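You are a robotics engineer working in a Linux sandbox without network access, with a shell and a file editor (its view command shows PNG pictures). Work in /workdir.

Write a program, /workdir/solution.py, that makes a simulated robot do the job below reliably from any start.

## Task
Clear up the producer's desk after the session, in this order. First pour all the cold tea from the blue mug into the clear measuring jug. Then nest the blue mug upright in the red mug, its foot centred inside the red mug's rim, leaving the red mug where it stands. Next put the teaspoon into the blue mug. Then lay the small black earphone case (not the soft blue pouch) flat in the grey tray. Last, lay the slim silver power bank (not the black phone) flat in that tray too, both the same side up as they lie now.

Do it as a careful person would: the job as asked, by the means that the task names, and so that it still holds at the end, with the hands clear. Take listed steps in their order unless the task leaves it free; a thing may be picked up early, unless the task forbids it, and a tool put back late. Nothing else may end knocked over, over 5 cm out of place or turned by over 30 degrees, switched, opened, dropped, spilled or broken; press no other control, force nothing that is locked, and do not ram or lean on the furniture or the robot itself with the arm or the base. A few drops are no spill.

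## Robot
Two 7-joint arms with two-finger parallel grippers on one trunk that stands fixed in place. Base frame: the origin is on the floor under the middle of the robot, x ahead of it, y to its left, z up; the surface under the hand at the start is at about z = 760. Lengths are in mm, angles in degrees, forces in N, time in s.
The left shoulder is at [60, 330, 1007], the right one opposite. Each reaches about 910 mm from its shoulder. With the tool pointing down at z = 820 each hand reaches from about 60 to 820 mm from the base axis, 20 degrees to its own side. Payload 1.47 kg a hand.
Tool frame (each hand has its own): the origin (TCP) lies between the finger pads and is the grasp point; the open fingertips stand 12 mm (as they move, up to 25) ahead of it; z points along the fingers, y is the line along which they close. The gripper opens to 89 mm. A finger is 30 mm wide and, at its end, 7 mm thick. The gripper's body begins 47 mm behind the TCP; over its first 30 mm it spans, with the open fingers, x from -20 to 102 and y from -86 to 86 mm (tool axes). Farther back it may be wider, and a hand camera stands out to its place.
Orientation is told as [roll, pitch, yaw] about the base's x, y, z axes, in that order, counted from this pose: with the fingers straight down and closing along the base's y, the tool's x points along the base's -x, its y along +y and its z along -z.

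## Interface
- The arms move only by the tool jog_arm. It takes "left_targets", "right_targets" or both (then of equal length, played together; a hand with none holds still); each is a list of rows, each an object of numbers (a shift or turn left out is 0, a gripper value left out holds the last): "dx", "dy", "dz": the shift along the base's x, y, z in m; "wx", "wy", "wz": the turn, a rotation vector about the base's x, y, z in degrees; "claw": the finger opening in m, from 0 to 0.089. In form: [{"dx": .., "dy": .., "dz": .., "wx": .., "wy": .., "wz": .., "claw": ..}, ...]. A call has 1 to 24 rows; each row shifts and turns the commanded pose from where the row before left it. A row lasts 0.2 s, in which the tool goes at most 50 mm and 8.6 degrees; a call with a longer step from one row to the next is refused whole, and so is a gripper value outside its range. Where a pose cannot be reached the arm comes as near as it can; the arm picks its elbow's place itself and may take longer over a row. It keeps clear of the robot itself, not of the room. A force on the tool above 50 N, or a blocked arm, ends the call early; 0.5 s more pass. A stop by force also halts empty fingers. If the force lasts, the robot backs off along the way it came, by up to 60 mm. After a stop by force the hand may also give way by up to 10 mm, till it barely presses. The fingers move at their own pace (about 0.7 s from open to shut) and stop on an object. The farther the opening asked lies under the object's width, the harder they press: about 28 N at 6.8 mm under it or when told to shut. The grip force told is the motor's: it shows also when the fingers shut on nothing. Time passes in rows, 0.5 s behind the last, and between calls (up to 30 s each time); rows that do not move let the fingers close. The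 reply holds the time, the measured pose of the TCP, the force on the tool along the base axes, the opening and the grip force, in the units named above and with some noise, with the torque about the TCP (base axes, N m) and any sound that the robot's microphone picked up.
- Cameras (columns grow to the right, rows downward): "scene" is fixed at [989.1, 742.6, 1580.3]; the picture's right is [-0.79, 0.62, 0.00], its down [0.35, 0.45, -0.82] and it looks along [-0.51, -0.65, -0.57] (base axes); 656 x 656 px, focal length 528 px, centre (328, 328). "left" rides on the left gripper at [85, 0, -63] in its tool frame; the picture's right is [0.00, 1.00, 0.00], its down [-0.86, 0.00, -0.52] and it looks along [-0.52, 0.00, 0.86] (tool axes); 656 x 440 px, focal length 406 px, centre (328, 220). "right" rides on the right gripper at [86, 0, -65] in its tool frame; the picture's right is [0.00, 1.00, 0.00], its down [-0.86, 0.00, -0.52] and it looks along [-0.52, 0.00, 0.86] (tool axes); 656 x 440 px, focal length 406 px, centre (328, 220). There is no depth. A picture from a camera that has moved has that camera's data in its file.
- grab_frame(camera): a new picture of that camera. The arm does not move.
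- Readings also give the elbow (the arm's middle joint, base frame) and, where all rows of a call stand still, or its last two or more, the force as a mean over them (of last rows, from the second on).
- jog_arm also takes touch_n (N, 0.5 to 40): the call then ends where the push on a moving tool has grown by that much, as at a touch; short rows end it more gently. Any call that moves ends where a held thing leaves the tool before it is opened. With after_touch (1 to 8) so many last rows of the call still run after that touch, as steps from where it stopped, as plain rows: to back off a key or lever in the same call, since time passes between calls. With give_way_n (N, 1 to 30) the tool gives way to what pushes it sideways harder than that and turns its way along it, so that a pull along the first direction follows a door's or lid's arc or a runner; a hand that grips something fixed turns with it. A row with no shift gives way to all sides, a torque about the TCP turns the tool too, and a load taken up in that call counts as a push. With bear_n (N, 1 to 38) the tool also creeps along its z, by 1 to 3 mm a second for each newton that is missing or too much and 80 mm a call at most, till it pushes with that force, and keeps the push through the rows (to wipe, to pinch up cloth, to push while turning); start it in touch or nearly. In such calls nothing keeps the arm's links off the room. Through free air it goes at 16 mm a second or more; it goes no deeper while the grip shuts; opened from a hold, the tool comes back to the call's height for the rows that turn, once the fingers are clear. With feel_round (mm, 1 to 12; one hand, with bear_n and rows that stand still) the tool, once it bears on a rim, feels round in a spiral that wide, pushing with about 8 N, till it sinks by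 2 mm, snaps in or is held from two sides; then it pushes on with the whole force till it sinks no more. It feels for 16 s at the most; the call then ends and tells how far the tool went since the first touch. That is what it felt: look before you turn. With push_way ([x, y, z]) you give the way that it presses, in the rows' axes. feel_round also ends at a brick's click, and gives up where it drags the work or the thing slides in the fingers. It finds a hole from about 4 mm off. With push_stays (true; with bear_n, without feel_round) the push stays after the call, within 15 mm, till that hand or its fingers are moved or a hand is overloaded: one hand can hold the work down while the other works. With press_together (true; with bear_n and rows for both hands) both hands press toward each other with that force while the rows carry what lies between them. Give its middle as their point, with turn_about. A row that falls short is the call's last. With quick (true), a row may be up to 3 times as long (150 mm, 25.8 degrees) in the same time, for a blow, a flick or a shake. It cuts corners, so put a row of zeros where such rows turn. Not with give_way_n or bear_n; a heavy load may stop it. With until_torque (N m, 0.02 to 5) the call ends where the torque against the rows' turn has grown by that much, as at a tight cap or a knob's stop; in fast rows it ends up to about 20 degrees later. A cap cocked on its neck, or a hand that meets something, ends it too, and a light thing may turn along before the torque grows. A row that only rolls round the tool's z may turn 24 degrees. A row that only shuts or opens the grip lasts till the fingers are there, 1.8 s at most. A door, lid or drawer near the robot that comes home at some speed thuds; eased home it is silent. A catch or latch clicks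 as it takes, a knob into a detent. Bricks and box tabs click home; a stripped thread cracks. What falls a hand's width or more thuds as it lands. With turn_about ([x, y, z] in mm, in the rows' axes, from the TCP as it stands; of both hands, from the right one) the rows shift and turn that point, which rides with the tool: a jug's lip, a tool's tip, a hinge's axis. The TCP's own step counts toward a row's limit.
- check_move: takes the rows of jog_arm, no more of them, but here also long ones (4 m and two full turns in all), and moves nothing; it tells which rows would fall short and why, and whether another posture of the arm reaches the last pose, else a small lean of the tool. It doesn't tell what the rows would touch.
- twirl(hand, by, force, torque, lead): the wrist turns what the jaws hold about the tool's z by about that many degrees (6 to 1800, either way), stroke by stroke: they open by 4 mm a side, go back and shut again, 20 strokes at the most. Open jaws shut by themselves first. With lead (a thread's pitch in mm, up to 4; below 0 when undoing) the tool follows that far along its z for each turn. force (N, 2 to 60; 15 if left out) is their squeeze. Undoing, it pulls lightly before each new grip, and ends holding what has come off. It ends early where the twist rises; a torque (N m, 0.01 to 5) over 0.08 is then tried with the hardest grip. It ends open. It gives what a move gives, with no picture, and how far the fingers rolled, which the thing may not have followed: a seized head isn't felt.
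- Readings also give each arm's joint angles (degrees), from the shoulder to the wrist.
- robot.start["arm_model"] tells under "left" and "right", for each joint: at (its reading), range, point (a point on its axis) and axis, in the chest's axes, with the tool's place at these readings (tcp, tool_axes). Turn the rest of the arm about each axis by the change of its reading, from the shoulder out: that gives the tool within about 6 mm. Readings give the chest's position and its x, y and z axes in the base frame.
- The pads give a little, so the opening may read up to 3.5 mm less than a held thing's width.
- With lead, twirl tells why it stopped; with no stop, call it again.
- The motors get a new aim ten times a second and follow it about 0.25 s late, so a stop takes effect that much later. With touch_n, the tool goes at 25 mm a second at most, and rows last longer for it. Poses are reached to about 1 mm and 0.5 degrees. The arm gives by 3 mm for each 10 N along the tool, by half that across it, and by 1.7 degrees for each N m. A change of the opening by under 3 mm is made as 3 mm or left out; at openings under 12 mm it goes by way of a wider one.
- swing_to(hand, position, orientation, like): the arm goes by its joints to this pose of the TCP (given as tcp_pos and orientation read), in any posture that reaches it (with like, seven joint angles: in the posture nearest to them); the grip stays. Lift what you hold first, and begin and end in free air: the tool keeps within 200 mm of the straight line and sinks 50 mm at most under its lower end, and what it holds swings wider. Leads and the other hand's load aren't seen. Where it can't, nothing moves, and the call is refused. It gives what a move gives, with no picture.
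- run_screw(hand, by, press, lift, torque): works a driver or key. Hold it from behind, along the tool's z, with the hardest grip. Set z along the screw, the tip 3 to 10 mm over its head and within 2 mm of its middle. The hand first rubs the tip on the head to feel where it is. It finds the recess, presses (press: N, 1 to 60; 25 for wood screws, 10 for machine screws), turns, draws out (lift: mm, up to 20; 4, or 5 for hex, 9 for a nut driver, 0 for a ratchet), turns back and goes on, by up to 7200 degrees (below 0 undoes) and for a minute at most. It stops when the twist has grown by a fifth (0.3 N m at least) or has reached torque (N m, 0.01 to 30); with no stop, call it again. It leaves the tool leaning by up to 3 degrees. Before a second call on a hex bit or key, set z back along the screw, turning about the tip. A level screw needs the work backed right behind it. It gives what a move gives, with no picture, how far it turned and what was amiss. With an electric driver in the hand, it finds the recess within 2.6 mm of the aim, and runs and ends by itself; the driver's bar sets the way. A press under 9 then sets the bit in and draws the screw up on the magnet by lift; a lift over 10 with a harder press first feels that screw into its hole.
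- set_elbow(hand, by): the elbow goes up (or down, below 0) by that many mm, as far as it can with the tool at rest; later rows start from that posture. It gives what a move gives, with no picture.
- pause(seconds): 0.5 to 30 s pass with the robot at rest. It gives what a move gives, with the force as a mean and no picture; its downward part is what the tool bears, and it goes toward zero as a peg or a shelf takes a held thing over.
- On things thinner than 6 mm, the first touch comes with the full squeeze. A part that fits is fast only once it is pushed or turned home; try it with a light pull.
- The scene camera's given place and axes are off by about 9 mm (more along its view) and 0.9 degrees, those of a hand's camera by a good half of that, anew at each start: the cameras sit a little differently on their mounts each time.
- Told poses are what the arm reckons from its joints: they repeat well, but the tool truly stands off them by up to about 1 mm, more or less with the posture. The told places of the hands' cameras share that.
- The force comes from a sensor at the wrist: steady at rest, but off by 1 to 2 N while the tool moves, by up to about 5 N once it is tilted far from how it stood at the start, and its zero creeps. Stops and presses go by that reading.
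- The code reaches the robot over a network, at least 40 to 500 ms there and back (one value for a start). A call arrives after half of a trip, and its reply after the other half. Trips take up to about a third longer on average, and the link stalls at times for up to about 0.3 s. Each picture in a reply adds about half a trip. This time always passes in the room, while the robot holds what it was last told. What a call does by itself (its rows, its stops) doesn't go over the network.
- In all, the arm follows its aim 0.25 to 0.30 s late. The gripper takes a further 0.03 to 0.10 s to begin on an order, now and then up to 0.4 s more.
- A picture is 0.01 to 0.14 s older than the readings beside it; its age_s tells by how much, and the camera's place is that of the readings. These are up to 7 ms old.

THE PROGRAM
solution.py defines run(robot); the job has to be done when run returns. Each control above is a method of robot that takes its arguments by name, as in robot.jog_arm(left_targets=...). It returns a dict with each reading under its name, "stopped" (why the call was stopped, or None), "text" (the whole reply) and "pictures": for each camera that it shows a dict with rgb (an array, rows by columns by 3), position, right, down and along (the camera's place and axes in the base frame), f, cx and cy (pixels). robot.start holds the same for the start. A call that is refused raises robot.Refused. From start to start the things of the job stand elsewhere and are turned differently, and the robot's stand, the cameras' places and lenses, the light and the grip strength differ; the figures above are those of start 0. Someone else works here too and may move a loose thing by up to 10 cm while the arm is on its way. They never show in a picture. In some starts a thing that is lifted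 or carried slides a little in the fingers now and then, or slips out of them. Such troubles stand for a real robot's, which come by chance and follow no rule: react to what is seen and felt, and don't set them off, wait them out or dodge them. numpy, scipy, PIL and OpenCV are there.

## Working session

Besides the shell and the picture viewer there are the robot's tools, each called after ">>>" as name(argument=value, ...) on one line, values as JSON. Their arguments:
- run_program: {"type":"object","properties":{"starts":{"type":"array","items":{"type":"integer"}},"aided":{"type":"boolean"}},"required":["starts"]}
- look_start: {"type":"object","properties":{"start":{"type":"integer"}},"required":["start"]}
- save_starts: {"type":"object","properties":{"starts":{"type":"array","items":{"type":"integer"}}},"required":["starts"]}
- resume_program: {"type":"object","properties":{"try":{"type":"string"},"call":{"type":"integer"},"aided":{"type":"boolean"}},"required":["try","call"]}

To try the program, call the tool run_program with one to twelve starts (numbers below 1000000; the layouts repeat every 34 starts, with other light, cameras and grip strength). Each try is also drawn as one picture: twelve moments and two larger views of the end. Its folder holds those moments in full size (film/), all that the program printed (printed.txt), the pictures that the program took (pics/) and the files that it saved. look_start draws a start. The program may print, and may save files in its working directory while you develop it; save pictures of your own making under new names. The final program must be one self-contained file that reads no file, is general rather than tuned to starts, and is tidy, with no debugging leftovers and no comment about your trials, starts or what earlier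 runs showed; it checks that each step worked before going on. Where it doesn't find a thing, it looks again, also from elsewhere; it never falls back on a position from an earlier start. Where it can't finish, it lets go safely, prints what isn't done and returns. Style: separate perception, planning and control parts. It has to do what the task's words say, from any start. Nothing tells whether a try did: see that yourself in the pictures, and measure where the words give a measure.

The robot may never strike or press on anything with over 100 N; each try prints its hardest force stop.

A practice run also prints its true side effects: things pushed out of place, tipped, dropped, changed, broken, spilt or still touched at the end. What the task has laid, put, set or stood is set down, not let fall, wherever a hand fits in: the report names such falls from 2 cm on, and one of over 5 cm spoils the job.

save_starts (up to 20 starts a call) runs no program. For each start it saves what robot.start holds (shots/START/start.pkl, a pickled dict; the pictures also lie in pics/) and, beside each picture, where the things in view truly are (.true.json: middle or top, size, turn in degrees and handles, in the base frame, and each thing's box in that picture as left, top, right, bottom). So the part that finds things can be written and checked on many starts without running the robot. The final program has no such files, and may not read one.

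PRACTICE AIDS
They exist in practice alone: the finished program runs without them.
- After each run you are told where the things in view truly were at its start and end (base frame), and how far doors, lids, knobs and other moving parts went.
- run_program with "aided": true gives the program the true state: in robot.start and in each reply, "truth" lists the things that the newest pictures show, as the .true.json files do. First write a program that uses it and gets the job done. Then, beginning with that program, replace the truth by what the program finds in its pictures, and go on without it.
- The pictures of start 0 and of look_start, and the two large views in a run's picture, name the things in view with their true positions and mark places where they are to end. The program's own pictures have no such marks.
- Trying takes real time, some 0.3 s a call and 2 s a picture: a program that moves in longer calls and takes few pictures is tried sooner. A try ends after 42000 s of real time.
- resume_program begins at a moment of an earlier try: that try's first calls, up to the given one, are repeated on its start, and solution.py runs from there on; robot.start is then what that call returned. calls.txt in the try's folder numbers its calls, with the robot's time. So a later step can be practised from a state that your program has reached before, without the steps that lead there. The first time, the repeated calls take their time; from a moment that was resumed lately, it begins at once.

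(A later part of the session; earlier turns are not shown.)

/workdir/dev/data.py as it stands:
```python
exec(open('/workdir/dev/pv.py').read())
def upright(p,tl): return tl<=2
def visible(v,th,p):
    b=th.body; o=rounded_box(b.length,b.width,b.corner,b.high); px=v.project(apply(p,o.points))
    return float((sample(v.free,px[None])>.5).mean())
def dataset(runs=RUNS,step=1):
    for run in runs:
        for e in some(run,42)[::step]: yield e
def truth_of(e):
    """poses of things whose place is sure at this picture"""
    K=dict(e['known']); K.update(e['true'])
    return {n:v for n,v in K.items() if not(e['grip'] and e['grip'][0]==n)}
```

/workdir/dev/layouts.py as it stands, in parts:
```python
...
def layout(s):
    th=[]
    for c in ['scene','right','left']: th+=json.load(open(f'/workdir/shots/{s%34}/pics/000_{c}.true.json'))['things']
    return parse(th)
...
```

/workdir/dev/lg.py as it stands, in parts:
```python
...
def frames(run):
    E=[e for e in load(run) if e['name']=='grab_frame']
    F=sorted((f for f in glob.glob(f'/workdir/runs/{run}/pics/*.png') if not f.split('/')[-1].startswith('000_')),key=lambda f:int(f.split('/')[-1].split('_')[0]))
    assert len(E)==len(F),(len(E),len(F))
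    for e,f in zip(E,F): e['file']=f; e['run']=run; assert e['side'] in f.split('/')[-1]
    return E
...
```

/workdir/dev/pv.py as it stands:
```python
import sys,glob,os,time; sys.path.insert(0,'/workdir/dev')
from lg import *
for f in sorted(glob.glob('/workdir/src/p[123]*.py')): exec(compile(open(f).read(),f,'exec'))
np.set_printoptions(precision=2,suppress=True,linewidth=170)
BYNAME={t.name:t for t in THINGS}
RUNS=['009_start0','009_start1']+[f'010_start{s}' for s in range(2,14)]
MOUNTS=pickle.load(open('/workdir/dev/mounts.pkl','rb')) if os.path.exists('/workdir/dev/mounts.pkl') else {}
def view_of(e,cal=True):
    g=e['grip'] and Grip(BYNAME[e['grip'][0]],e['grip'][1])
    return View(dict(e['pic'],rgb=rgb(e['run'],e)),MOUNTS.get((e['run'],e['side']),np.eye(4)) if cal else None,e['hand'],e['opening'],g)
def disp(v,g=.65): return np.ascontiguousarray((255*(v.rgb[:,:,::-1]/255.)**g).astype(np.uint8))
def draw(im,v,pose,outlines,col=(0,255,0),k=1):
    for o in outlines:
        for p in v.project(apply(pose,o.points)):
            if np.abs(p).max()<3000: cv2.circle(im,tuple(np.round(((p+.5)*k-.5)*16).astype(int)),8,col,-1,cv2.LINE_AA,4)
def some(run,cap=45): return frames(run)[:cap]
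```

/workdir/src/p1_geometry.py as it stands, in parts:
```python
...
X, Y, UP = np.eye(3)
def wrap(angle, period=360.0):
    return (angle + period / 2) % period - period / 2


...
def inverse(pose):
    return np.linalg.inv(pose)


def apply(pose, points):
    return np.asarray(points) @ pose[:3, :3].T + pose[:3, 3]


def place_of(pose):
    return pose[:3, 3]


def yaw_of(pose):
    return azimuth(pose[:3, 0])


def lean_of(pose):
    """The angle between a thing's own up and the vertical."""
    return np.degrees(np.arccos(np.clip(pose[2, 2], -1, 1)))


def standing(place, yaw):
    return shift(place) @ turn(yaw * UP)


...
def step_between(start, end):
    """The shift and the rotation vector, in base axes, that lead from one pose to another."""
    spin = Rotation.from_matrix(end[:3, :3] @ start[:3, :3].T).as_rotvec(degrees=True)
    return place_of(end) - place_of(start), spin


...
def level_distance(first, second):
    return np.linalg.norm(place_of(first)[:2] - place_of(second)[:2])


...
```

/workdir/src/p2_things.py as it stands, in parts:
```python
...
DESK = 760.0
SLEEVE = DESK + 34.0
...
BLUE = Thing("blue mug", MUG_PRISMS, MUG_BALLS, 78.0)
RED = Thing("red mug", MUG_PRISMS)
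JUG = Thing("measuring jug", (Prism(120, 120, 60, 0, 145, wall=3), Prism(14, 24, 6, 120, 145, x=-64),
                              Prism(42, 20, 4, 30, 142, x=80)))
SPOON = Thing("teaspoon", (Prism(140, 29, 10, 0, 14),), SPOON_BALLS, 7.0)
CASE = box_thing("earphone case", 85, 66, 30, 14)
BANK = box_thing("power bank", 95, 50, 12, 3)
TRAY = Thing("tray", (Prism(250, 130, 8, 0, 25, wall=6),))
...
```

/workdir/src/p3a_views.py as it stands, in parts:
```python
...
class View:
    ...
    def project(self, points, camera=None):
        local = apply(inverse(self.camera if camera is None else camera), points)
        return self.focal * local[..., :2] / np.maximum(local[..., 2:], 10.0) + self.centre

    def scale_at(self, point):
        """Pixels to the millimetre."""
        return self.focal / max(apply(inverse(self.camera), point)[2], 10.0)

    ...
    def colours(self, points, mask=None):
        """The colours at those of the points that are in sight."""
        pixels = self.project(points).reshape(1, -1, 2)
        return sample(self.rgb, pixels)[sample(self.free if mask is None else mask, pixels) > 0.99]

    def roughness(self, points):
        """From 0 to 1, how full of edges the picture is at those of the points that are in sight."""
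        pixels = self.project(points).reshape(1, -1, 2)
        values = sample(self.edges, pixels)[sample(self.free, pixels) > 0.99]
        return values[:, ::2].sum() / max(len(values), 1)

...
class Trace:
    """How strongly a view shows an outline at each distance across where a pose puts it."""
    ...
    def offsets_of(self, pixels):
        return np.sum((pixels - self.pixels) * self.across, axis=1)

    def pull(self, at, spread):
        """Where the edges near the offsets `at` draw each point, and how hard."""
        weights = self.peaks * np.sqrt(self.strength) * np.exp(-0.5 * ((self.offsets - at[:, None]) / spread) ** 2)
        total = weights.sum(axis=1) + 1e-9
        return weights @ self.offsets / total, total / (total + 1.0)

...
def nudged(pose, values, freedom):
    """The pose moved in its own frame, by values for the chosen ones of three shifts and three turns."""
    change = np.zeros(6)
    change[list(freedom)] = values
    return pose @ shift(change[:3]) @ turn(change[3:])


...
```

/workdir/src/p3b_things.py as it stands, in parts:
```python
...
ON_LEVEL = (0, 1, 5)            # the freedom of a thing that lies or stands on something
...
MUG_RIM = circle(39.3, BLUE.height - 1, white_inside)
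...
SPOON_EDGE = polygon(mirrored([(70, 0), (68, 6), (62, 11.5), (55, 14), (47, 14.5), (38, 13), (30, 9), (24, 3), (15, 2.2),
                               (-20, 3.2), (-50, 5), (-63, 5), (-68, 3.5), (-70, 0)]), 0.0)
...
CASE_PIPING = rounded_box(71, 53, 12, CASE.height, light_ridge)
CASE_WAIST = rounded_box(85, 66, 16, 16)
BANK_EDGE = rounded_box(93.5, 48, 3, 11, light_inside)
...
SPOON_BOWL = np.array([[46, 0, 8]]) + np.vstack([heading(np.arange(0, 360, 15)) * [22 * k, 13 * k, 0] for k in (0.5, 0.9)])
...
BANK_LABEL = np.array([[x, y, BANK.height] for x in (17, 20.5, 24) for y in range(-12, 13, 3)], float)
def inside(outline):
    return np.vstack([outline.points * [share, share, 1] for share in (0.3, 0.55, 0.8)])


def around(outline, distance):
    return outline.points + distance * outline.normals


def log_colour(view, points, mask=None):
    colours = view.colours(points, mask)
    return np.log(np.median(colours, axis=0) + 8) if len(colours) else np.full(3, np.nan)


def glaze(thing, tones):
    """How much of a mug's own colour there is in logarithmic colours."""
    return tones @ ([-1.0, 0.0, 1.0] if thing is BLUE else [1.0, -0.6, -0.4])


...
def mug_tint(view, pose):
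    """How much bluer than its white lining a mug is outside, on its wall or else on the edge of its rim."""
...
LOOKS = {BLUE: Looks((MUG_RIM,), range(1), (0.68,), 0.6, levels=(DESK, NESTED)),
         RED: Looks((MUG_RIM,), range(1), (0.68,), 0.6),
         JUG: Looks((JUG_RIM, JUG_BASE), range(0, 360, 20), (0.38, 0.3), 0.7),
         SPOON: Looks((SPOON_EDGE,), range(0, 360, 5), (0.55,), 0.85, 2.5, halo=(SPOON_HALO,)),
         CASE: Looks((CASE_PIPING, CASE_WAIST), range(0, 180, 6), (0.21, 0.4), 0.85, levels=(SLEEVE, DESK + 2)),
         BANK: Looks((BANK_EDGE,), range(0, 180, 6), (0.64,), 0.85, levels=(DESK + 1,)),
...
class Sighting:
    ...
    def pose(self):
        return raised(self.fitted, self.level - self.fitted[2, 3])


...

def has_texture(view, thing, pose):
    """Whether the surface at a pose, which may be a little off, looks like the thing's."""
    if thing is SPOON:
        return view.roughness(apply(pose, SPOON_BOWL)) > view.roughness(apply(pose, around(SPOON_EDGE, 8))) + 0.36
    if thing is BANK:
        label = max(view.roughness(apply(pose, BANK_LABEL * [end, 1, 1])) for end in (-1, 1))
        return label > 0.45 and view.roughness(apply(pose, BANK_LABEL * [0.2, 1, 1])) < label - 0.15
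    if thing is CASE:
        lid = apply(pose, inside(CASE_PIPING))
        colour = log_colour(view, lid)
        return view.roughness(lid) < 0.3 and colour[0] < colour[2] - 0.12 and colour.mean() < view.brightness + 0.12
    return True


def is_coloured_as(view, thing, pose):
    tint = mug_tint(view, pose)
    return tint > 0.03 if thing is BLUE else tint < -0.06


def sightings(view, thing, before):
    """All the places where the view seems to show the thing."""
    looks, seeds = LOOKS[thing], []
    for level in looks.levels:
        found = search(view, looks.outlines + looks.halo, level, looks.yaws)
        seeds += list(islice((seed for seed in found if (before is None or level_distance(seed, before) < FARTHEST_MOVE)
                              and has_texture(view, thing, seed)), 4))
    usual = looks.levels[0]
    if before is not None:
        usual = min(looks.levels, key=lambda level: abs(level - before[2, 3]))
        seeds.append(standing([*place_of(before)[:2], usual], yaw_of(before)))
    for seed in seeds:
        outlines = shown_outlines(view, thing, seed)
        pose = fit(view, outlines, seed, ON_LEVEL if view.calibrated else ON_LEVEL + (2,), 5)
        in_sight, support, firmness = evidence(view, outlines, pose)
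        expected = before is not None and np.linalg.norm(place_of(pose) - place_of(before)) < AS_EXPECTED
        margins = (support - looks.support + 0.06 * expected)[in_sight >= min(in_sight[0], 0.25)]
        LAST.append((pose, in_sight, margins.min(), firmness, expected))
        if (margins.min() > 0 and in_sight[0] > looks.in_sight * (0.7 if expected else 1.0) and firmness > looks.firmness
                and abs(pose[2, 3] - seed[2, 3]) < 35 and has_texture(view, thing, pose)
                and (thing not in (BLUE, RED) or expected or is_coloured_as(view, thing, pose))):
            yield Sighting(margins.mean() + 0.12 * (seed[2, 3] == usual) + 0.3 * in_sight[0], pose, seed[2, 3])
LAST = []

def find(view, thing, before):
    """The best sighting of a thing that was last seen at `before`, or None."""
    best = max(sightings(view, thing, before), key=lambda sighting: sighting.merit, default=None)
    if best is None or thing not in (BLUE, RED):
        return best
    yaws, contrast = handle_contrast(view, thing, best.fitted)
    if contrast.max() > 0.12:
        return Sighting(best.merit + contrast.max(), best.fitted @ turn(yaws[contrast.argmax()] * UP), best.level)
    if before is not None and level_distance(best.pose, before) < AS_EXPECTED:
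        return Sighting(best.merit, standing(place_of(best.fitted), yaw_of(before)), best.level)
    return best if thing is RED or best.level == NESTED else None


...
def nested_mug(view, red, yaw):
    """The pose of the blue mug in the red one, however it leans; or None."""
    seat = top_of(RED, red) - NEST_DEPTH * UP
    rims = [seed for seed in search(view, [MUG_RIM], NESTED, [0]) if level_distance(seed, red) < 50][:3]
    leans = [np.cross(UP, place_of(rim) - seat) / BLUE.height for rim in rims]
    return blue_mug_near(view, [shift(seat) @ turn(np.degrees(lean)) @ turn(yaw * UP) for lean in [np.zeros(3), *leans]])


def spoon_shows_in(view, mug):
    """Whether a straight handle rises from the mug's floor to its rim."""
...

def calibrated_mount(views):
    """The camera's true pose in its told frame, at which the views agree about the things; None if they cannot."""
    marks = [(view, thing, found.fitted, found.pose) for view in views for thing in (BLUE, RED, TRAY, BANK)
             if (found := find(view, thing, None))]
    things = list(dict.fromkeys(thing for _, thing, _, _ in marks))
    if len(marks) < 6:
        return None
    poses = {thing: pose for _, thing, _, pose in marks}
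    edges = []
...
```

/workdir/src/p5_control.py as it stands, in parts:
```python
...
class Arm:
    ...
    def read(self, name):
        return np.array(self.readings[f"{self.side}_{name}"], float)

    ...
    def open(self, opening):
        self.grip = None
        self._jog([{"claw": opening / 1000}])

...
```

```bash
cd /workdir && python - <<'E'
import sys; sys.path.insert(0,'dev')
from layouts import *
np.set_printoptions(precision=0,suppress=True)
L=[layout(s) for s in range(34)]
for k in L[0]: P=np.array([l[k][:2] for l in L]); print(k,P.min(0),P.mean(0),P.max(0))
exec(open('/workdir/dev/data.py').read())
R=[]
for e in dataset(step=2):
    K=truth_of(e); v=view_of(e)
    for t in(BLUE,RED):
        if t.name in K and K[t.name][1]<3 and visible(v,t,K[t.name][0])>.55 and not(t is RED and 'blue mug' in K and K['blue mug'][0][2,3]>800):
            p=fit(v,[MUG_RIM],K[t.name][0],(0,1),4); ring=log_colour(v,apply(p,around(MUG_RIM,-2.5))); c=v.colours(apply(p,inside(MUG_RIM)))
            R.append([0,*(ring-np.log(np.percentile(c,20,axis=0)+8))])
    if 'measuring jug' in K and visible(v,JUG,K['measuring jug'][0])>.3 and len(c:=v.colours(apply(p:=K['measuring jug'][0],inside(JUG_BASE))))>100:
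        R.append([1+('prepare' not in e['stack']),*(log_colour(v,apply(p,around(JUG_BASE,-3)))-np.log(np.percentile(c,20,axis=0)+8))])
R=np.array(R)
for k in(0,1,2): print(k,np.nanpercentile(R[R[:,0]==k,1:],[0,5,50,95,100],axis=0).T)
E
export OMP_NUM_THREADS=1 OPENBLAS_NUM_THREADS=1; time (python dev/evalfind.py 0 spoon,case,bank & python dev/evalfind.py 1 spoon,case,bank; wait); python dev/report.py
```

```text
jug [ 456. -582.] [ 666. -409.] [ 784. -242.]
spoon [ 301. -355.] [ 422. -195.] [626. -37.]
case [287. 314.] [392. 436.] [567. 621.]
tray [430. -70.] [468.  33.] [580. 130.]
bank [ 558. -154.] [685.  -3.] [785. 134.]
blue [ 361. -489.] [ 456. -367.] [ 597. -149.]
red [ 466. -339.] [ 667. -134.] [791.  91.]
0 [[0.82 0.94 1.22 1.47 1.6 ]
 [0.85 1.1  1.89 2.32 2.53]
 [0.84 0.98 1.38 1.97 2.05]]
1 [[-0.05 -0.03  0.08  0.26  0.27]
 [-0.06 -0.02  0.1   0.38  0.52]
 [-0.08 -0.04  0.05  0.6   0.74]]
2 [[-0.11 -0.03  0.07  0.27  0.46]
 [ 0.01  0.06  0.14  0.38  0.93]
 [-0.04 -0.01  0.09  0.59  0.81]]
== teaspoon: found 453 bad 3 miss 0 [[1.4, 2.8, 4.4], [0.4, 1.0, 10.8]]
   true support/firm [[0.01, 0.08, 0.14, 0.22], [2.59, 3.26, 5.81, 8.42]]
   BAD 4:125A surv v0.00 t0 s1.00 u0.07 f5 [666. 159.]
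   BAD 10:20A surv v0.00 t0 s1.00 u0.03 f6 [231.  88.]
   BAD 10:28A surv v0.00 t0 s1.00 u0.00 f3 [664.  98.]
== earphone case: found 331 bad 38 miss 0 [[2.0, 3.7, 5.0], [0.6, 2.0, 3.9]]
   true support/firm [[0.03, 0.04, 0.12, 0.26], [17.35, 19.88, 24.71, 34.05]]
   BAD 0:77A conf v0.00 t0 s1.00 u0.01 f25 [572.   6.]
   BAD 0:157A surv v1.00 t0 s1.00 u0.15 f37 [27.  0.]
   BAD 2:32A surv v0.00 t0 s0.95 u0.02 f20 [496.  17.]
   BAD 2:57A surv v0.00 t0 s0.91 u0.03 f20 [496.  17.]
   BAD 2:108A conf v0.00 t0 s1.00 u0.04 f20 [547.  86.]
   BAD 2:122A surv v0.00 t0 s1.00 u0.02 f30 [552.  89.]
   BAD 2:125A surv v0.00 t0 s0.86 u0.03 f20 [496.  17.]
   BAD 2:157A surv v0.00 t0 s1.00 u0.02 f21 [987.  58.]
   BAD 4:125A surv v0.00 t0 s1.00 u0.04 f27 [1031.    2.]
   BAD 4:142A surv v0.00 t0 s1.00 u0.02 f18 [491.  77.]
   BAD 6:175A surv v1.00 t0 s1.00 u0.10 f36 [29.  1.]
   BAD 10:32A surv v0.00 t0 s1.00 u0.05 f23 [507.  13.]
== power bank: found 574 bad 1 miss 17 [[1.3, 2.3, 3.5], [0.3, 0.6, 1.0]]
   true support/firm [[0.01, 0.08, 0.18, 0.26], [13.82, 15.75, 21.0, 27.64]]
   BAD 1:46A appr v0.00 t0 s1.00 u0.03 f28 [631.  17.]
   MISS 10:218A conf v1.00 t0 - 
   MISS 1:188A conf v1.00 t0 s1.00 u0.16 f24 
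   MISS 3:192A conf v1.00 t0 - 
   MISS 5:179A conf v1.00 t0 - 
   MISS 5:201A conf v1.00 t0 s1.00 u0.18 f26 
   MISS 11:236A conf v1.00 t0 s1.00 u0.14 f25 
   MISS 13:184A conf v1.00 t0 - 
real	3m24.361s
user	6m11.926s
sys	0m12.899s
```

```bash
cd /workdir && cat > dev/t.py <<'E'
exec(open('/workdir/dev/data.py').read())
R=[];B=[]
for e in dataset():
    K=truth_of(e); v=view_of(e)
    if (n:='earphone case') in K and K[n][1]<3 and visible(v,CASE,K[n][0])>.8:
        p=K[n][0]
        for kind,q in((int(p[2,3]<780),p),(2,standing([560,250,DESK],0)),(3,standing([420,260,DESK],0))):
            c=np.log(v.colours(apply(q,around(CASE_WAIST,9)-16*UP))+8); lid=log_colour(v,apply(q,inside(CASE_PIPING)))
            if len(c)>40: R.append([kind,*np.percentile(c[:,2]-c[:,0],[50,75,85]),np.percentile(c[:,2]-c[:,0],80)-(lid[2]-lid[0])])
    if (n:='power bank') in K and K[n][1]<3 and visible(v,BANK,K[n][0])>.9:
        p=K[n][0]; B.append([max(v.roughness(apply(p,BANK_LABEL*[k,1,1])) for k in(-1,1)),v.roughness(apply(p,BANK_LABEL*[.2,1,1])),v.scale_at(place_of(p)),log_colour(v,apply(p,inside(BANK_EDGE))).mean()-v.brightness])
R=np.array(R);B=np.array(B)
for k in range(4): print(k,(R[:,0]==k).sum(),np.nanpercentile(R[R[:,0]==k,1:],[0,5,50,95,100],axis=0).T.round(2).tolist())
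print(np.percentile(B,[0,2,10,50,90,98,100],axis=0).T); print(B[np.argsort(B[:,0]-B[:,1])[:8]])
E
python dev/t.py
```

```text
0 76 [[0.53, 0.68, 1.13, 1.3, 1.38], [1.05, 1.13, 1.25, 1.35, 1.42], [1.11, 1.17, 1.28, 1.37, 1.45], [0.53, 0.56, 0.65, 0.7, 0.71]]
1 20 [[0.23, 0.26, 0.4, 0.47, 0.47], [0.3, 0.3, 0.43, 0.51, 0.54], [0.32, 0.32, 0.44, 0.54, 0.57], [-0.03, -0.02, 0.02, 0.04, 0.06]]
2 55 [[0.29, 0.31, 0.38, 0.44, 0.53], [0.31, 0.34, 0.41, 0.73, 1.21], [0.31, 0.35, 0.42, 0.83, 1.22], [-0.01, 0.02, 0.05, 0.36, 0.84]]
3 62 [[0.2, 0.24, 0.34, 0.55, 1.18], [0.26, 0.28, 0.39, 0.68, 1.23], [0.29, 0.3, 0.43, 0.72, 1.23], [0.01, 0.02, 0.08, 0.72, 0.88]]
[[0.37 0.46 0.59 0.8  0.89 0.91 0.93]
 [0.   0.01 0.03 0.07 0.13 0.2  0.36]
 [0.76 0.76 0.77 0.9  2.29 2.54 2.81]
 [0.29 0.38 0.55 0.89 1.26 1.48 1.51]]
[[0.37 0.11 2.19 0.47]
 [0.45 0.18 2.54 0.29]
 [0.41 0.1  2.32 0.43]
 [0.46 0.13 2.37 0.6 ]
 [0.48 0.13 2.42 0.37]
 [0.46 0.1  2.55 0.42]
 [0.43 0.06 2.35 0.84]
 [0.49 0.09 2.21 0.59]]
```

```bash
cd /workdir && python - <<'E'
s=open('/workdir/src/p3b_things.py').read()
a=s.index("def has_texture"); b=s.index("def is_coloured_as")
s=s[:a]+'''def has_texture(view, thing, pose):
    """Whether the surface at a pose, which may be a little off, looks like the thing's."""
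    if thing is SPOON:
        return view.roughness(apply(pose, SPOON_BOWL)) > view.roughness(apply(pose, around(SPOON_EDGE, 8))) + 0.36
    if thing is BANK:
        label = max(view.roughness(apply(pose, BANK_LABEL * [end, 1, 1])) for end in (-1, 1))
        return (label > view.roughness(apply(pose, BANK_LABEL * [0.2, 1, 1])) + 0.18
                and log_colour(view, apply(pose, inside(BANK_EDGE))).mean() > view.brightness + 0.1)
    if thing is CASE:
        lid = apply(pose, inside(CASE_PIPING))
        colour = log_colour(view, lid)
        return (view.roughness(lid) < 0.3 and colour[0] < colour[2] - 0.12 and colour.mean() < view.brightness + 0.12
                and (pose[2, 3] < SLEEVE - 15 or has_sleeve_around(view, pose, colour)))
    return True


def has_sleeve_around(view, pose, lid):
    """Whether the case lies on something much bluer than its black lid."""
    colours = view.colours(apply(pose, around(CASE_WAIST, 9) * [1, 1, 0]))
    return len(colours) > 20 and np.percentile(glaze(BLUE, np.log(colours + 8) - lid), 80) > 0.3


'''+s[b:]
s=s.replace('''def is_coloured_as(view, thing, pose):
    tint = mug_tint(view, pose)
    return tint > 0.03 if thing is BLUE else tint < -0.06
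''','''def is_that_mug(view, thing, pose):
    """Whether a ring is a mug's light rim round a dark inside, with the right colour outside."""
    depths = view.colours(apply(pose, inside(MUG_RIM)))[:, 0]
    if len(depths) == 0 or not log_colour(view, apply(pose, around(MUG_RIM, -2.5)))[0] > np.log(np.percentile(depths, 20) + 8) + 0.6:
        return False
    tint = mug_tint(view, pose)
    return tint > 0.03 if thing is BLUE else tint < -0.06
''').replace("is_coloured_as(","is_that_mug(")
s=s.replace('''    for level in looks.levels:
        found''','''    for level in looks.levels if before is not None else looks.levels[:1]:
        found''')
s=s.replace('''    best = max(sightings(view, thing, before), key=lambda sighting: sighting.merit, default=None)
''','''    best = best_of(sightings(view, thing, before))
''').replace('''def find(view, thing, before):''','''def best_of(sightings):
    return max(filter(None, sightings), key=lambda sighting: sighting.merit, default=None)


def find(view, thing, before):''')
a=s.index("def calibrated_mount")
s=s[:a]+'''# ---------------------------------------------------------------- where a camera truly sits

class Mark:
    """The edge of a well-marked thing as one view shows it."""

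    def __init__(self, view, thing, sighting, yaw):
        self.view, self.thing = view, thing
        spin = wrap(yaw_of(sighting.pose) - yaw, 180.0) if thing in (TRAY, BANK) else 0.0
        self.trace = Trace(view, LOOKS[thing].outlines[0], standing(place_of(sighting.fitted), yaw + spin), 4)
        self.offsets, weights = self.trace.pull(np.zeros(len(self.trace.pixels)), 1.2)
        self.weights = weights * self.trace.in_sight

    def misfit(self, mount, pose, swell):
        pixels = self.view.project(apply(pose, around(self.trace.outline, swell)), self.view.told @ mount)
        return (self.trace.offsets_of(pixels) - self.offsets) * self.weights


def adjusted(marks, poses):
    """The mount, and each mark's misfit, when the mount and the things are moved to fit the marks best."""
    def misfits(values):
        mount, changes = nudged(np.eye(4), values[:6], range(6)), dict(zip(poses, values[6:].reshape(-1, 4)))
        moved = {thing: nudged(poses[thing], change[:3], ON_LEVEL) for thing, change in changes.items()}
        return [mark.misfit(mount, moved[mark.thing], changes[mark.thing][3]) for mark in marks]

    stiffness = np.concatenate([[0.2, 0.2, 0.2, 2, 2, 2], *([0.01, 0.01, 0.01 if thing in (TRAY, BANK) else 100, 30]
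                                                         for thing in poses)])
    values = least_squares(lambda values: np.concatenate([values * stiffness, *misfits(values)]), 0 * stiffness,
                           loss="soft_l1", max_nfev=40).x
    return nudged(np.eye(4), values[:6], range(6)), [np.sqrt(np.mean(misfit ** 2)) for misfit in misfits(values)]


def calibrated_mount(views):
    """The camera's true pose in its told frame, at which the views agree about the things; None if they cannot."""
    marks, poses = [], {}
    for thing in (BLUE, RED, TRAY, BANK):
        seen = [(view, found) for view in views if (found := best_of(sightings(view, thing, None)))]
        groups = [[pair for pair in seen if level_distance(pair[1].pose, found.pose) < 35] for _, found in seen]
        if len(group := max(groups, key=len, default=[])) > 1:
            poses[thing] = group[-1][1].pose
            marks += [Mark(view, thing, found, yaw_of(poses[thing])) for view, found in group]
    while len(marks) >= 4 and len({id(mark.view) for mark in marks}) >= 3:
        mount, misfits = adjusted(marks, poses)
        LAST.append(np.array(misfits))
        if max(misfits) < 1.0:
            return mount
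        marks.pop(np.argmax(misfits))
    return None
'''
open('/workdir/src/p3b_things.py','w').write(s)
E
cat > dev/t.py <<'E'
exec(open('/workdir/dev/data.py').read())
for run in RUNS[int(sys.argv[1])::2]:
  for side in('right','left'):
    F=[e for e in frames(run) if e['side']==side and 'prepare' in e['stack']]; F=F[:-3][:2]+F[-3:]; LAST.clear(); t0=time.time()
    M=calibrated_mount([view_of(e,False) for e in F]); T=MOUNTS[run,side]
    if M is None: print(run,side,'NONE',LAST[-1] if isinstance(LAST[-1],np.ndarray) else ''); continue
    d=inverse(T)@M; print(run[9:],side[0],len(LAST[-1]),'max %.2f'%LAST[-1].max(),d[:3,3],step_between(np.eye(4),d)[1],'at200',apply(d,[0,0,200])-[0,0,200],'%.1fs'%(time.time()-t0))
E
export OMP_NUM_THREADS=1 OPENBLAS_NUM_THREADS=1; python dev/t.py 0 > /tmp/a & python dev/t.py 1; wait; cat /tmp/a
cat > dev/t2.py <<'E'
exec(open('/workdir/dev/data.py').read())
A=[];B=[]
for run in RUNS:
  for e in frames(run):
    K=truth_of(e)
    if 'blue mug' not in e['true'] or 'red mug' not in K or e['grip'] and e['grip'][0]=='blue mug': continue
    p,tl=e['true']['blue mug']
    if p[2,3]<800 or 'confirm' not in e['stack'] and 'approach' not in e['stack'] or 'take' in e['stack']: continue
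    v=view_of(e)
    if visible(v,BLUE,p)<.4: continue
    q=nested_mug(v,K['red mug'][0],yaw_of(p))
    if q is None: print(run[9:],e['n'],e['stack'][-2:],'none',tl); continue
    spoon_shows_in(v,q); print(run[9:],e['n'],e['stack'][-2:],'lean %.1f/%d'%(lean_of(q),tl),'spoon %.2f'%LAST[-1]) if not e['grip'] else 0
E
python dev/t2.py
```

```text
1 r 4 max 0.47 [0.13 0.39 0.12] [0.07 0.   0.13] at200 [0.13 0.15 0.12] 1.4s
009_start1 left NONE 
3 r 10 max 0.54 [-0.36  0.58  0.36] [ 0.25  0.03 -0.13] at200 [-0.27 -0.29  0.35] 2.4s
3 l 8 max 0.78 [0.27 0.45 1.12] [-0.04  0.    0.1 ] at200 [0.28 0.6  1.12] 2.2s
5 r 11 max 0.57 [-1.7  -0.31  0.59] [0.05 0.23 0.28] at200 [-0.88 -0.48  0.59] 2.2s
5 l 7 max 0.54 [-2.04 -1.38 -0.07] [0.07 0.42 0.13] at200 [-0.56 -1.64 -0.08] 2.1s
7 r 4 max 0.47 [2.49 0.1  0.6 ] [ 0.11 -0.11  0.13] at200 [ 2.1  -0.3   0.59] 1.6s
7 l 9 max 0.76 [-3.76 -3.55  1.06] [-0.29  0.54  0.13] at200 [-1.87 -2.52  1.05] 2.4s
9 r 8 max 0.53 [ 1.93 -0.34  0.38] [0.09 0.05 0.2 ] at200 [ 2.1  -0.67  0.38] 1.8s
9 l 11 max 0.57 [-0.61  0.81  0.65] [0.16 0.29 0.18] at200 [0.39 0.23 0.65] 2.6s
11 r 6 max 0.53 [-0.47 -0.19  0.93] [0.16 0.13 0.18] at200 [ 0.   -0.75  0.93] 2.3s
11 l 5 max 0.36 [-2.09 -2.6   0.22] [-0.19  0.29 -0.04] at200 [-1.07 -1.94  0.21] 2.3s
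13 r 11 max 0.41 [0.57 0.76 0.24] [ 0.18 -0.01  0.04] at200 [0.54 0.12 0.24] 2.2s
13 l 6 max 0.49 [ 0.26 -0.33  0.4 ] [-0.05 -0.01  0.18] at200 [ 0.24 -0.15  0.4 ] 2.3s
0 r 4 max 0.61 [-1.65  1.57  0.3 ] [ 0.32  0.   -0.41] at200 [-1.65  0.47  0.3 ] 1.5s
0 l 6 max 0.66 [-1.04 -0.55  0.11] [0.04 0.1  0.28] at200 [-0.71 -0.68  0.11] 1.3s
2 r 8 max 0.46 [1.1  0.63 0.51] [ 0.2  -0.06  0.08] at200 [ 0.9  -0.07  0.51] 2.4s
2 l 4 max 0.35 [-5.69 -4.23  1.16] [-0.3   0.67 -0.02] at200 [-3.34 -3.2   1.14] 2.3s
4 r 6 max 0.70 [-2.56  0.97  1.24] [0.2  0.44 0.25] at200 [-1.03  0.27  1.24] 2.1s
4 l 7 max 0.55 [-2.17 -1.97  1.23] [-0.19  0.37  0.07] at200 [-0.87 -1.31  1.22] 2.1s
6 r 8 max 0.64 [-0.01  2.33 -0.52] [0.41 0.34 0.4 ] at200 [ 1.17  0.91 -0.53] 2.3s
6 l 9 max 0.52 [-1.08 -1.38  0.75] [-0.25  0.15 -0.01] at200 [-0.56 -0.51  0.75] 2.4s
8 r 10 max 0.51 [-0.4   1.12 -0.37] [ 0.24 -0.08 -0.15] at200 [-0.69  0.28 -0.37] 2.5s
8 l 4 max 0.30 [-4.35 -3.02  1.53] [-0.14  0.48  0.03] at200 [-2.67 -2.54  1.53] 2.4s
10 r 8 max 0.54 [-0.38  0.71  1.51] [ 0.07  0.01 -0.03] at200 [-0.33  0.48  1.51] 2.2s
10 l 6 max 0.60 [-2.72  0.4   0.46] [ 0.09  0.17 -0.11] at200 [-2.12  0.09  0.45] 2.1s
12 r 6 max 0.47 [-0.19  0.98  0.66] [0.18 0.18 0.26] at200 [0.43 0.36 0.65] 2.2s
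12 l 5 max 0.49 [-0.77 -1.75  0.77] [-0.2   0.13  0.05] at200 [-0.32 -1.04  0.77] 2.4s
0 77 ['nest', 'confirm'] lean 3.3/4 spoon 0.15
0 120 ['stow_spoon', 'confirm'] lean 2.8/4 spoon 0.92
1 78 ['nest', 'confirm'] lean 0.5/0 spoon 0.18
1 121 ['stow_spoon', 'confirm'] lean 0.6/0 spoon 0.90
2 108 ['nest', 'confirm'] none 16
3 107 ['nest', 'confirm'] lean 0.8/2 spoon 0.10
3 145 ['stow_spoon', 'confirm'] lean 1.5/2 spoon 0.81
4 93 ['nest', 'confirm'] none 23
5 85 ['nest', 'confirm'] lean 1.3/2 spoon 0.14
5 127 ['stow_spoon', 'confirm'] lean 1.1/2 spoon 0.84
6 90 ['nest', 'confirm'] lean 1.7/3 spoon 0.19
6 133 ['stow_spoon', 'confirm'] lean 1.2/2 spoon 0.76
7 88 ['nest', 'confirm'] lean 5.7/7 spoon 0.21
8 119 ['nest', 'confirm'] lean 8.5/8 spoon 0.17
8 146 ['stow_spoon', 'approach'] none 8
8 159 ['stow_spoon', 'confirm'] lean 0.8/0 spoon 0.77
9 77 ['nest', 'confirm'] lean 0.6/1 spoon 0.15
9 119 ['stow_spoon', 'confirm'] lean 0.4/1 spoon 0.86
10 107 ['nest', 'confirm'] lean 8.2/9 spoon 0.31
10 149 ['stow_spoon', 'confirm'] lean 4.8/8 spoon 0.91
11 86 ['nest', 'confirm'] lean 2.7/2 spoon 0.25
11 128 ['stow_spoon', 'confirm'] lean 2.5/2 spoon 0.79
12 99 ['nest', 'confirm'] lean 3.9/5 spoon 0.13
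12 129 ['stow_spoon', 'approach'] none 5
12 142 ['stow_spoon', 'confirm'] lean 1.8/2 spoon 0.87
13 97 ['nest', 'confirm'] lean 1.6/2 spoon 0.32
13 135 ['stow_spoon', 'confirm'] lean 2.0/2 spoon 0.90
```

```bash
cd /workdir; ls; wc -l src/*.py dev/*.py; cat src/p1_geometry.py src/p2_things.py
```

```text
dev
pics
runs
shots
solution.py
src
start0
   116 src/p1_geometry.py
   133 src/p2_things.py
   269 src/p3a_views.py
   308 src/p3b_things.py
   251 src/p4_planning.py
   170 src/p5_control.py
   287 src/p6_job.py
    59 dev/base.py
     7 dev/build.py
    20 dev/crops.py
    12 dev/data.py
    19 dev/evalfind.py
    12 dev/feat.py
    30 dev/feat2.py
    79 dev/harness.py
    29 dev/kin.py
    26 dev/layouts.py
    28 dev/lg.py
    27 dev/mean.py
    40 dev/meas.py
    17 dev/meas2.py
    15 dev/mont.py
    10 dev/ov.py
    24 dev/plan_test.py
    30 dev/pourgeo.py
    16 dev/pv.py
    17 dev/report.py
    18 dev/show.py
     7 dev/t.py
    13 dev/t2.py
    16 dev/tiles.py
    12 dev/track.py
    21 dev/truecal.py
  2138 total
"""Clears the producer's desk: pours the tea, nests the mugs, stows the spoon, case and power bank.

Lengths are in mm and angles in degrees. A pose is a 4 x 4 matrix in the base frame.
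The parts of the file are: geometry, the things, perception, planning, control and the job.
"""
from dataclasses import dataclass
from functools import cached_property
from itertools import islice, product

import cv2
import numpy as np
from scipy import fft
from scipy.ndimage import gaussian_filter1d
from scipy.optimize import least_squares
from scipy.spatial.transform import Rotation

# ======================================================================================
# Geometry
# ======================================================================================

X, Y, UP = np.eye(3)


def wrap(angle, period=360.0):
    return (angle + period / 2) % period - period / 2


def heading(angle):
    """The level unit vector (or vectors) at an azimuth."""
    angle = np.radians(angle)
    return np.stack([np.cos(angle), np.sin(angle), np.zeros_like(angle)], axis=-1)


def azimuth(vector):
    return np.degrees(np.arctan2(vector[1], vector[0]))


def shift(vector):
    pose = np.eye(4)
    pose[:3, 3] = vector
    return pose


def turn(vector):
    """The pose of a turn about the origin, from its rotation vector."""
    pose = np.eye(4)
    pose[:3, :3] = cv2.Rodrigues(np.radians(np.asarray(vector, float)))[0]
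    return pose


def inverse(pose):
    return np.linalg.inv(pose)


def apply(pose, points):
    return np.asarray(points) @ pose[:3, :3].T + pose[:3, 3]


def place_of(pose):
    return pose[:3, 3]


def yaw_of(pose):
    return azimuth(pose[:3, 0])


def lean_of(pose):
    """The angle between a thing's own up and the vertical."""
    return np.degrees(np.arccos(np.clip(pose[2, 2], -1, 1)))


def standing(place, yaw):
    return shift(place) @ turn(yaw * UP)


def raised(pose, height):
    return shift(height * UP) @ pose


def step_between(start, end):
    """The shift and the rotation vector, in base axes, that lead from one pose to another."""
    spin = Rotation.from_matrix(end[:3, :3] @ start[:3, :3].T).as_rotvec(degrees=True)
    return place_of(end) - place_of(start), spin


def stepped(pose, move, spin):
    """The pose after a shift and a turn about its own origin, both in base axes."""
    result = turn(spin) @ pose
    result[:3, 3] = place_of(pose) + move
    return result


def blend(start, end, share):
    move, spin = step_between(start, end)
    return stepped(start, share * move, share * spin)


def same_pose(first, second):
    move, spin = step_between(first, second)
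    return np.linalg.norm(move) < 4 and np.linalg.norm(spin) < 2


def level_distance(first, second):
    return np.linalg.norm(place_of(first)[:2] - place_of(second)[:2])


def hand_pose(place, side, tilt=0.0, roll=0.0):
    """A tool pose with the camera toward the azimuth `side` and the fingers leaning that way by `tilt`."""
    return standing(place, side) @ turn(-tilt * Y) @ turn((180.0 + roll) * X)


def side_of(hand):
    """The azimuth of the camera's side of a hand."""
    return azimuth(hand[:3, 1]) + 90.0



# ======================================================================================
# The things and the hand
# ======================================================================================

DESK = 760.0
SLEEVE = DESK + 34.0
TRAY_FLOOR = 3.5
MUG_FLOOR = 7.0
NEST_DEPTH = 3.5
FULL_OPENING = 89.0


@dataclass(frozen=True)
class Prism:
    """An upright prism with a rounded rectangle for its plan; hollow if it has a wall."""
    length: float
    width: float
    corner: float
    low: float
    high: float
    x: float = 0.0
    wall: float = 0.0

    def distance(self, points, spread=0.0):
        half = np.array([self.length, self.width]) / 2
        past = np.abs(points[..., :2] - [self.x, 0.0]) - half + self.corner
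        flat = np.linalg.norm(np.maximum(past, 0), axis=-1) + np.minimum(past.max(-1), 0) - self.corner
        if self.wall:
            flat = np.abs(flat + self.wall / 2) - self.wall / 2
        flat = flat - spread
        tall = np.maximum(self.low - points[..., 2], points[..., 2] - self.high)
        return np.hypot(np.maximum(flat, 0), np.maximum(tall, 0)) + np.minimum(np.maximum(flat, tall), 0)


@dataclass(frozen=True, eq=False)
class Thing:
    """A thing's frame lies under its middle, with x along its handle, its bowl or its length."""
    name: str
    prisms: tuple
    balls: np.ndarray = None    # rows of x, y, z and radius that stand for it while it is carried
    grip_width: float = 0.0

    @property
    def body(self):
        return self.prisms[0]

    @property
    def height(self):
        return self.body.high

    @property
    def hull(self):
        """Points that span what the thing hides while it is held."""
        directions = heading(np.arange(5, 360, 10))
        body = self.body
        plan = np.sign(directions) * [body.length / 2 - body.corner, body.width / 2 - body.corner, 0]
        return np.vstack([plan + (body.corner + 1) * directions + z * UP for z in (0, body.high)])


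def box_thing(name, length, width, height, corner):
    radius = height / 2
    xs, ys = np.linspace(-1, 1, 7) * (length / 2 - radius), np.array([-1, 1]) * (width / 2 - radius)
    balls = np.array([[x, y, radius, radius] for x, y in product(xs, ys)])
    return Thing(name, (Prism(length, width, corner, 0, height),), balls, width)


MUG_PRISMS = (Prism(78, 78, 39, 0, 95, wall=4), Prism(40, 12, 4, 15, 85, x=57))
MUG_BALLS = np.array([[*heading(angle)[:2] * 31, z, 8] for angle in range(0, 360, 20) for z in range(8, 90, 16)]
                     + [[x, 0, z, 7] for x, z in ((50, 78), (65, 72), (70, 55), (66, 38), (52, 23))])
SPOON_BALLS = np.array([[-65, 0, 3, 5], [-48, 0, 3, 5], [-30, 0, 6, 4], [-15, 0, 9, 4], [0, 0, 11, 4], [17, 0, 12, 4],
                        [32, 0, 8, 7], [46, 8, 7, 7], [46, -8, 7, 7], [63, 0, 8, 7]], float)

BLUE = Thing("blue mug", MUG_PRISMS, MUG_BALLS, 78.0)
RED = Thing("red mug", MUG_PRISMS)
JUG = Thing("measuring jug", (Prism(120, 120, 60, 0, 145, wall=3), Prism(14, 24, 6, 120, 145, x=-64),
                              Prism(42, 20, 4, 30, 142, x=80)))
SPOON = Thing("teaspoon", (Prism(140, 29, 10, 0, 14),), SPOON_BALLS, 7.0)
CASE = box_thing("earphone case", 85, 66, 30, 14)
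BANK = box_thing("power bank", 95, 50, 12, 3)
TRAY = Thing("tray", (Prism(250, 130, 8, 0, 25, wall=6),))
THINGS = (BLUE, RED, JUG, SPOON, TRAY, CASE, BANK)


def top_of(thing, pose):
    return apply(pose, thing.height * UP)


def displacement(thing, before, after):
    """How far a thing has moved, a turn counting by the way that its ends go."""
    spin = 0.0 if thing in (RED, JUG) else wrap(yaw_of(after) - yaw_of(before), 180.0)
    return np.linalg.norm(place_of(after) - place_of(before)) + abs(np.radians(spin)) * thing.body.length / 2


def fingertip(opening):
    """How far the fingertips stand ahead of the TCP."""
    return np.sqrt(55.0 ** 2 - (opening / 2 - 9) ** 2) - 30.0


FINGER_HULL = np.array([[side * x, y, z] for side in (-1, 1)
                        for x, y, z in ((11, 0, 0), (11, 6, 0), (15, 0, -55), (15, 26, -55))], float)


def hand_balls(opening):
    """Balls (x, y, z, radius in the tool frame) that stand for the fingers, palm, camera and wrist."""
    half, tip = opening / 2, fingertip(opening)
    balls = [[0, 0, -78, 22], [55, 0, -92, 15], [0, 0, -135, 42], [0, 0, -170, 46], [0, 0, -210, 48], [0, 0, -250, 58]]
    for side in (-1, 1):
        balls += [[x, side * (half + 4), tip - back, 5] for x in (-10, 0, 10) for back in (5, 14, 23, 32)]
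        for x in (-5, 5):
            balls += [[x, side * (half + 12), tip - 43, 10], [x, side * (half + 22), tip - 55, 11],
                      [x, side * (half + 30), tip - 68, 12], [x, side * (half + 16), -68, 13]]
        balls += [[0, side * 28, -78, 22], [0, side * 22, -105, 32], [88, side * 8, -72, 21]]
    return np.array(balls, float)


def moved_balls(pose, balls):
    return np.column_stack([apply(pose, balls[:, :3]), balls[:, 3]])


@dataclass
class Grip:
    """How a hand holds a thing: `offset` is the thing's pose in the tool frame."""
    thing: Thing
    offset: np.ndarray

    def hand_for(self, pose):
        return pose @ inverse(self.offset)

    def balls(self, opening=None):
        hand = hand_balls(opening or self.thing.grip_width)
        return np.vstack([hand, moved_balls(self.offset, self.thing.balls)])
```

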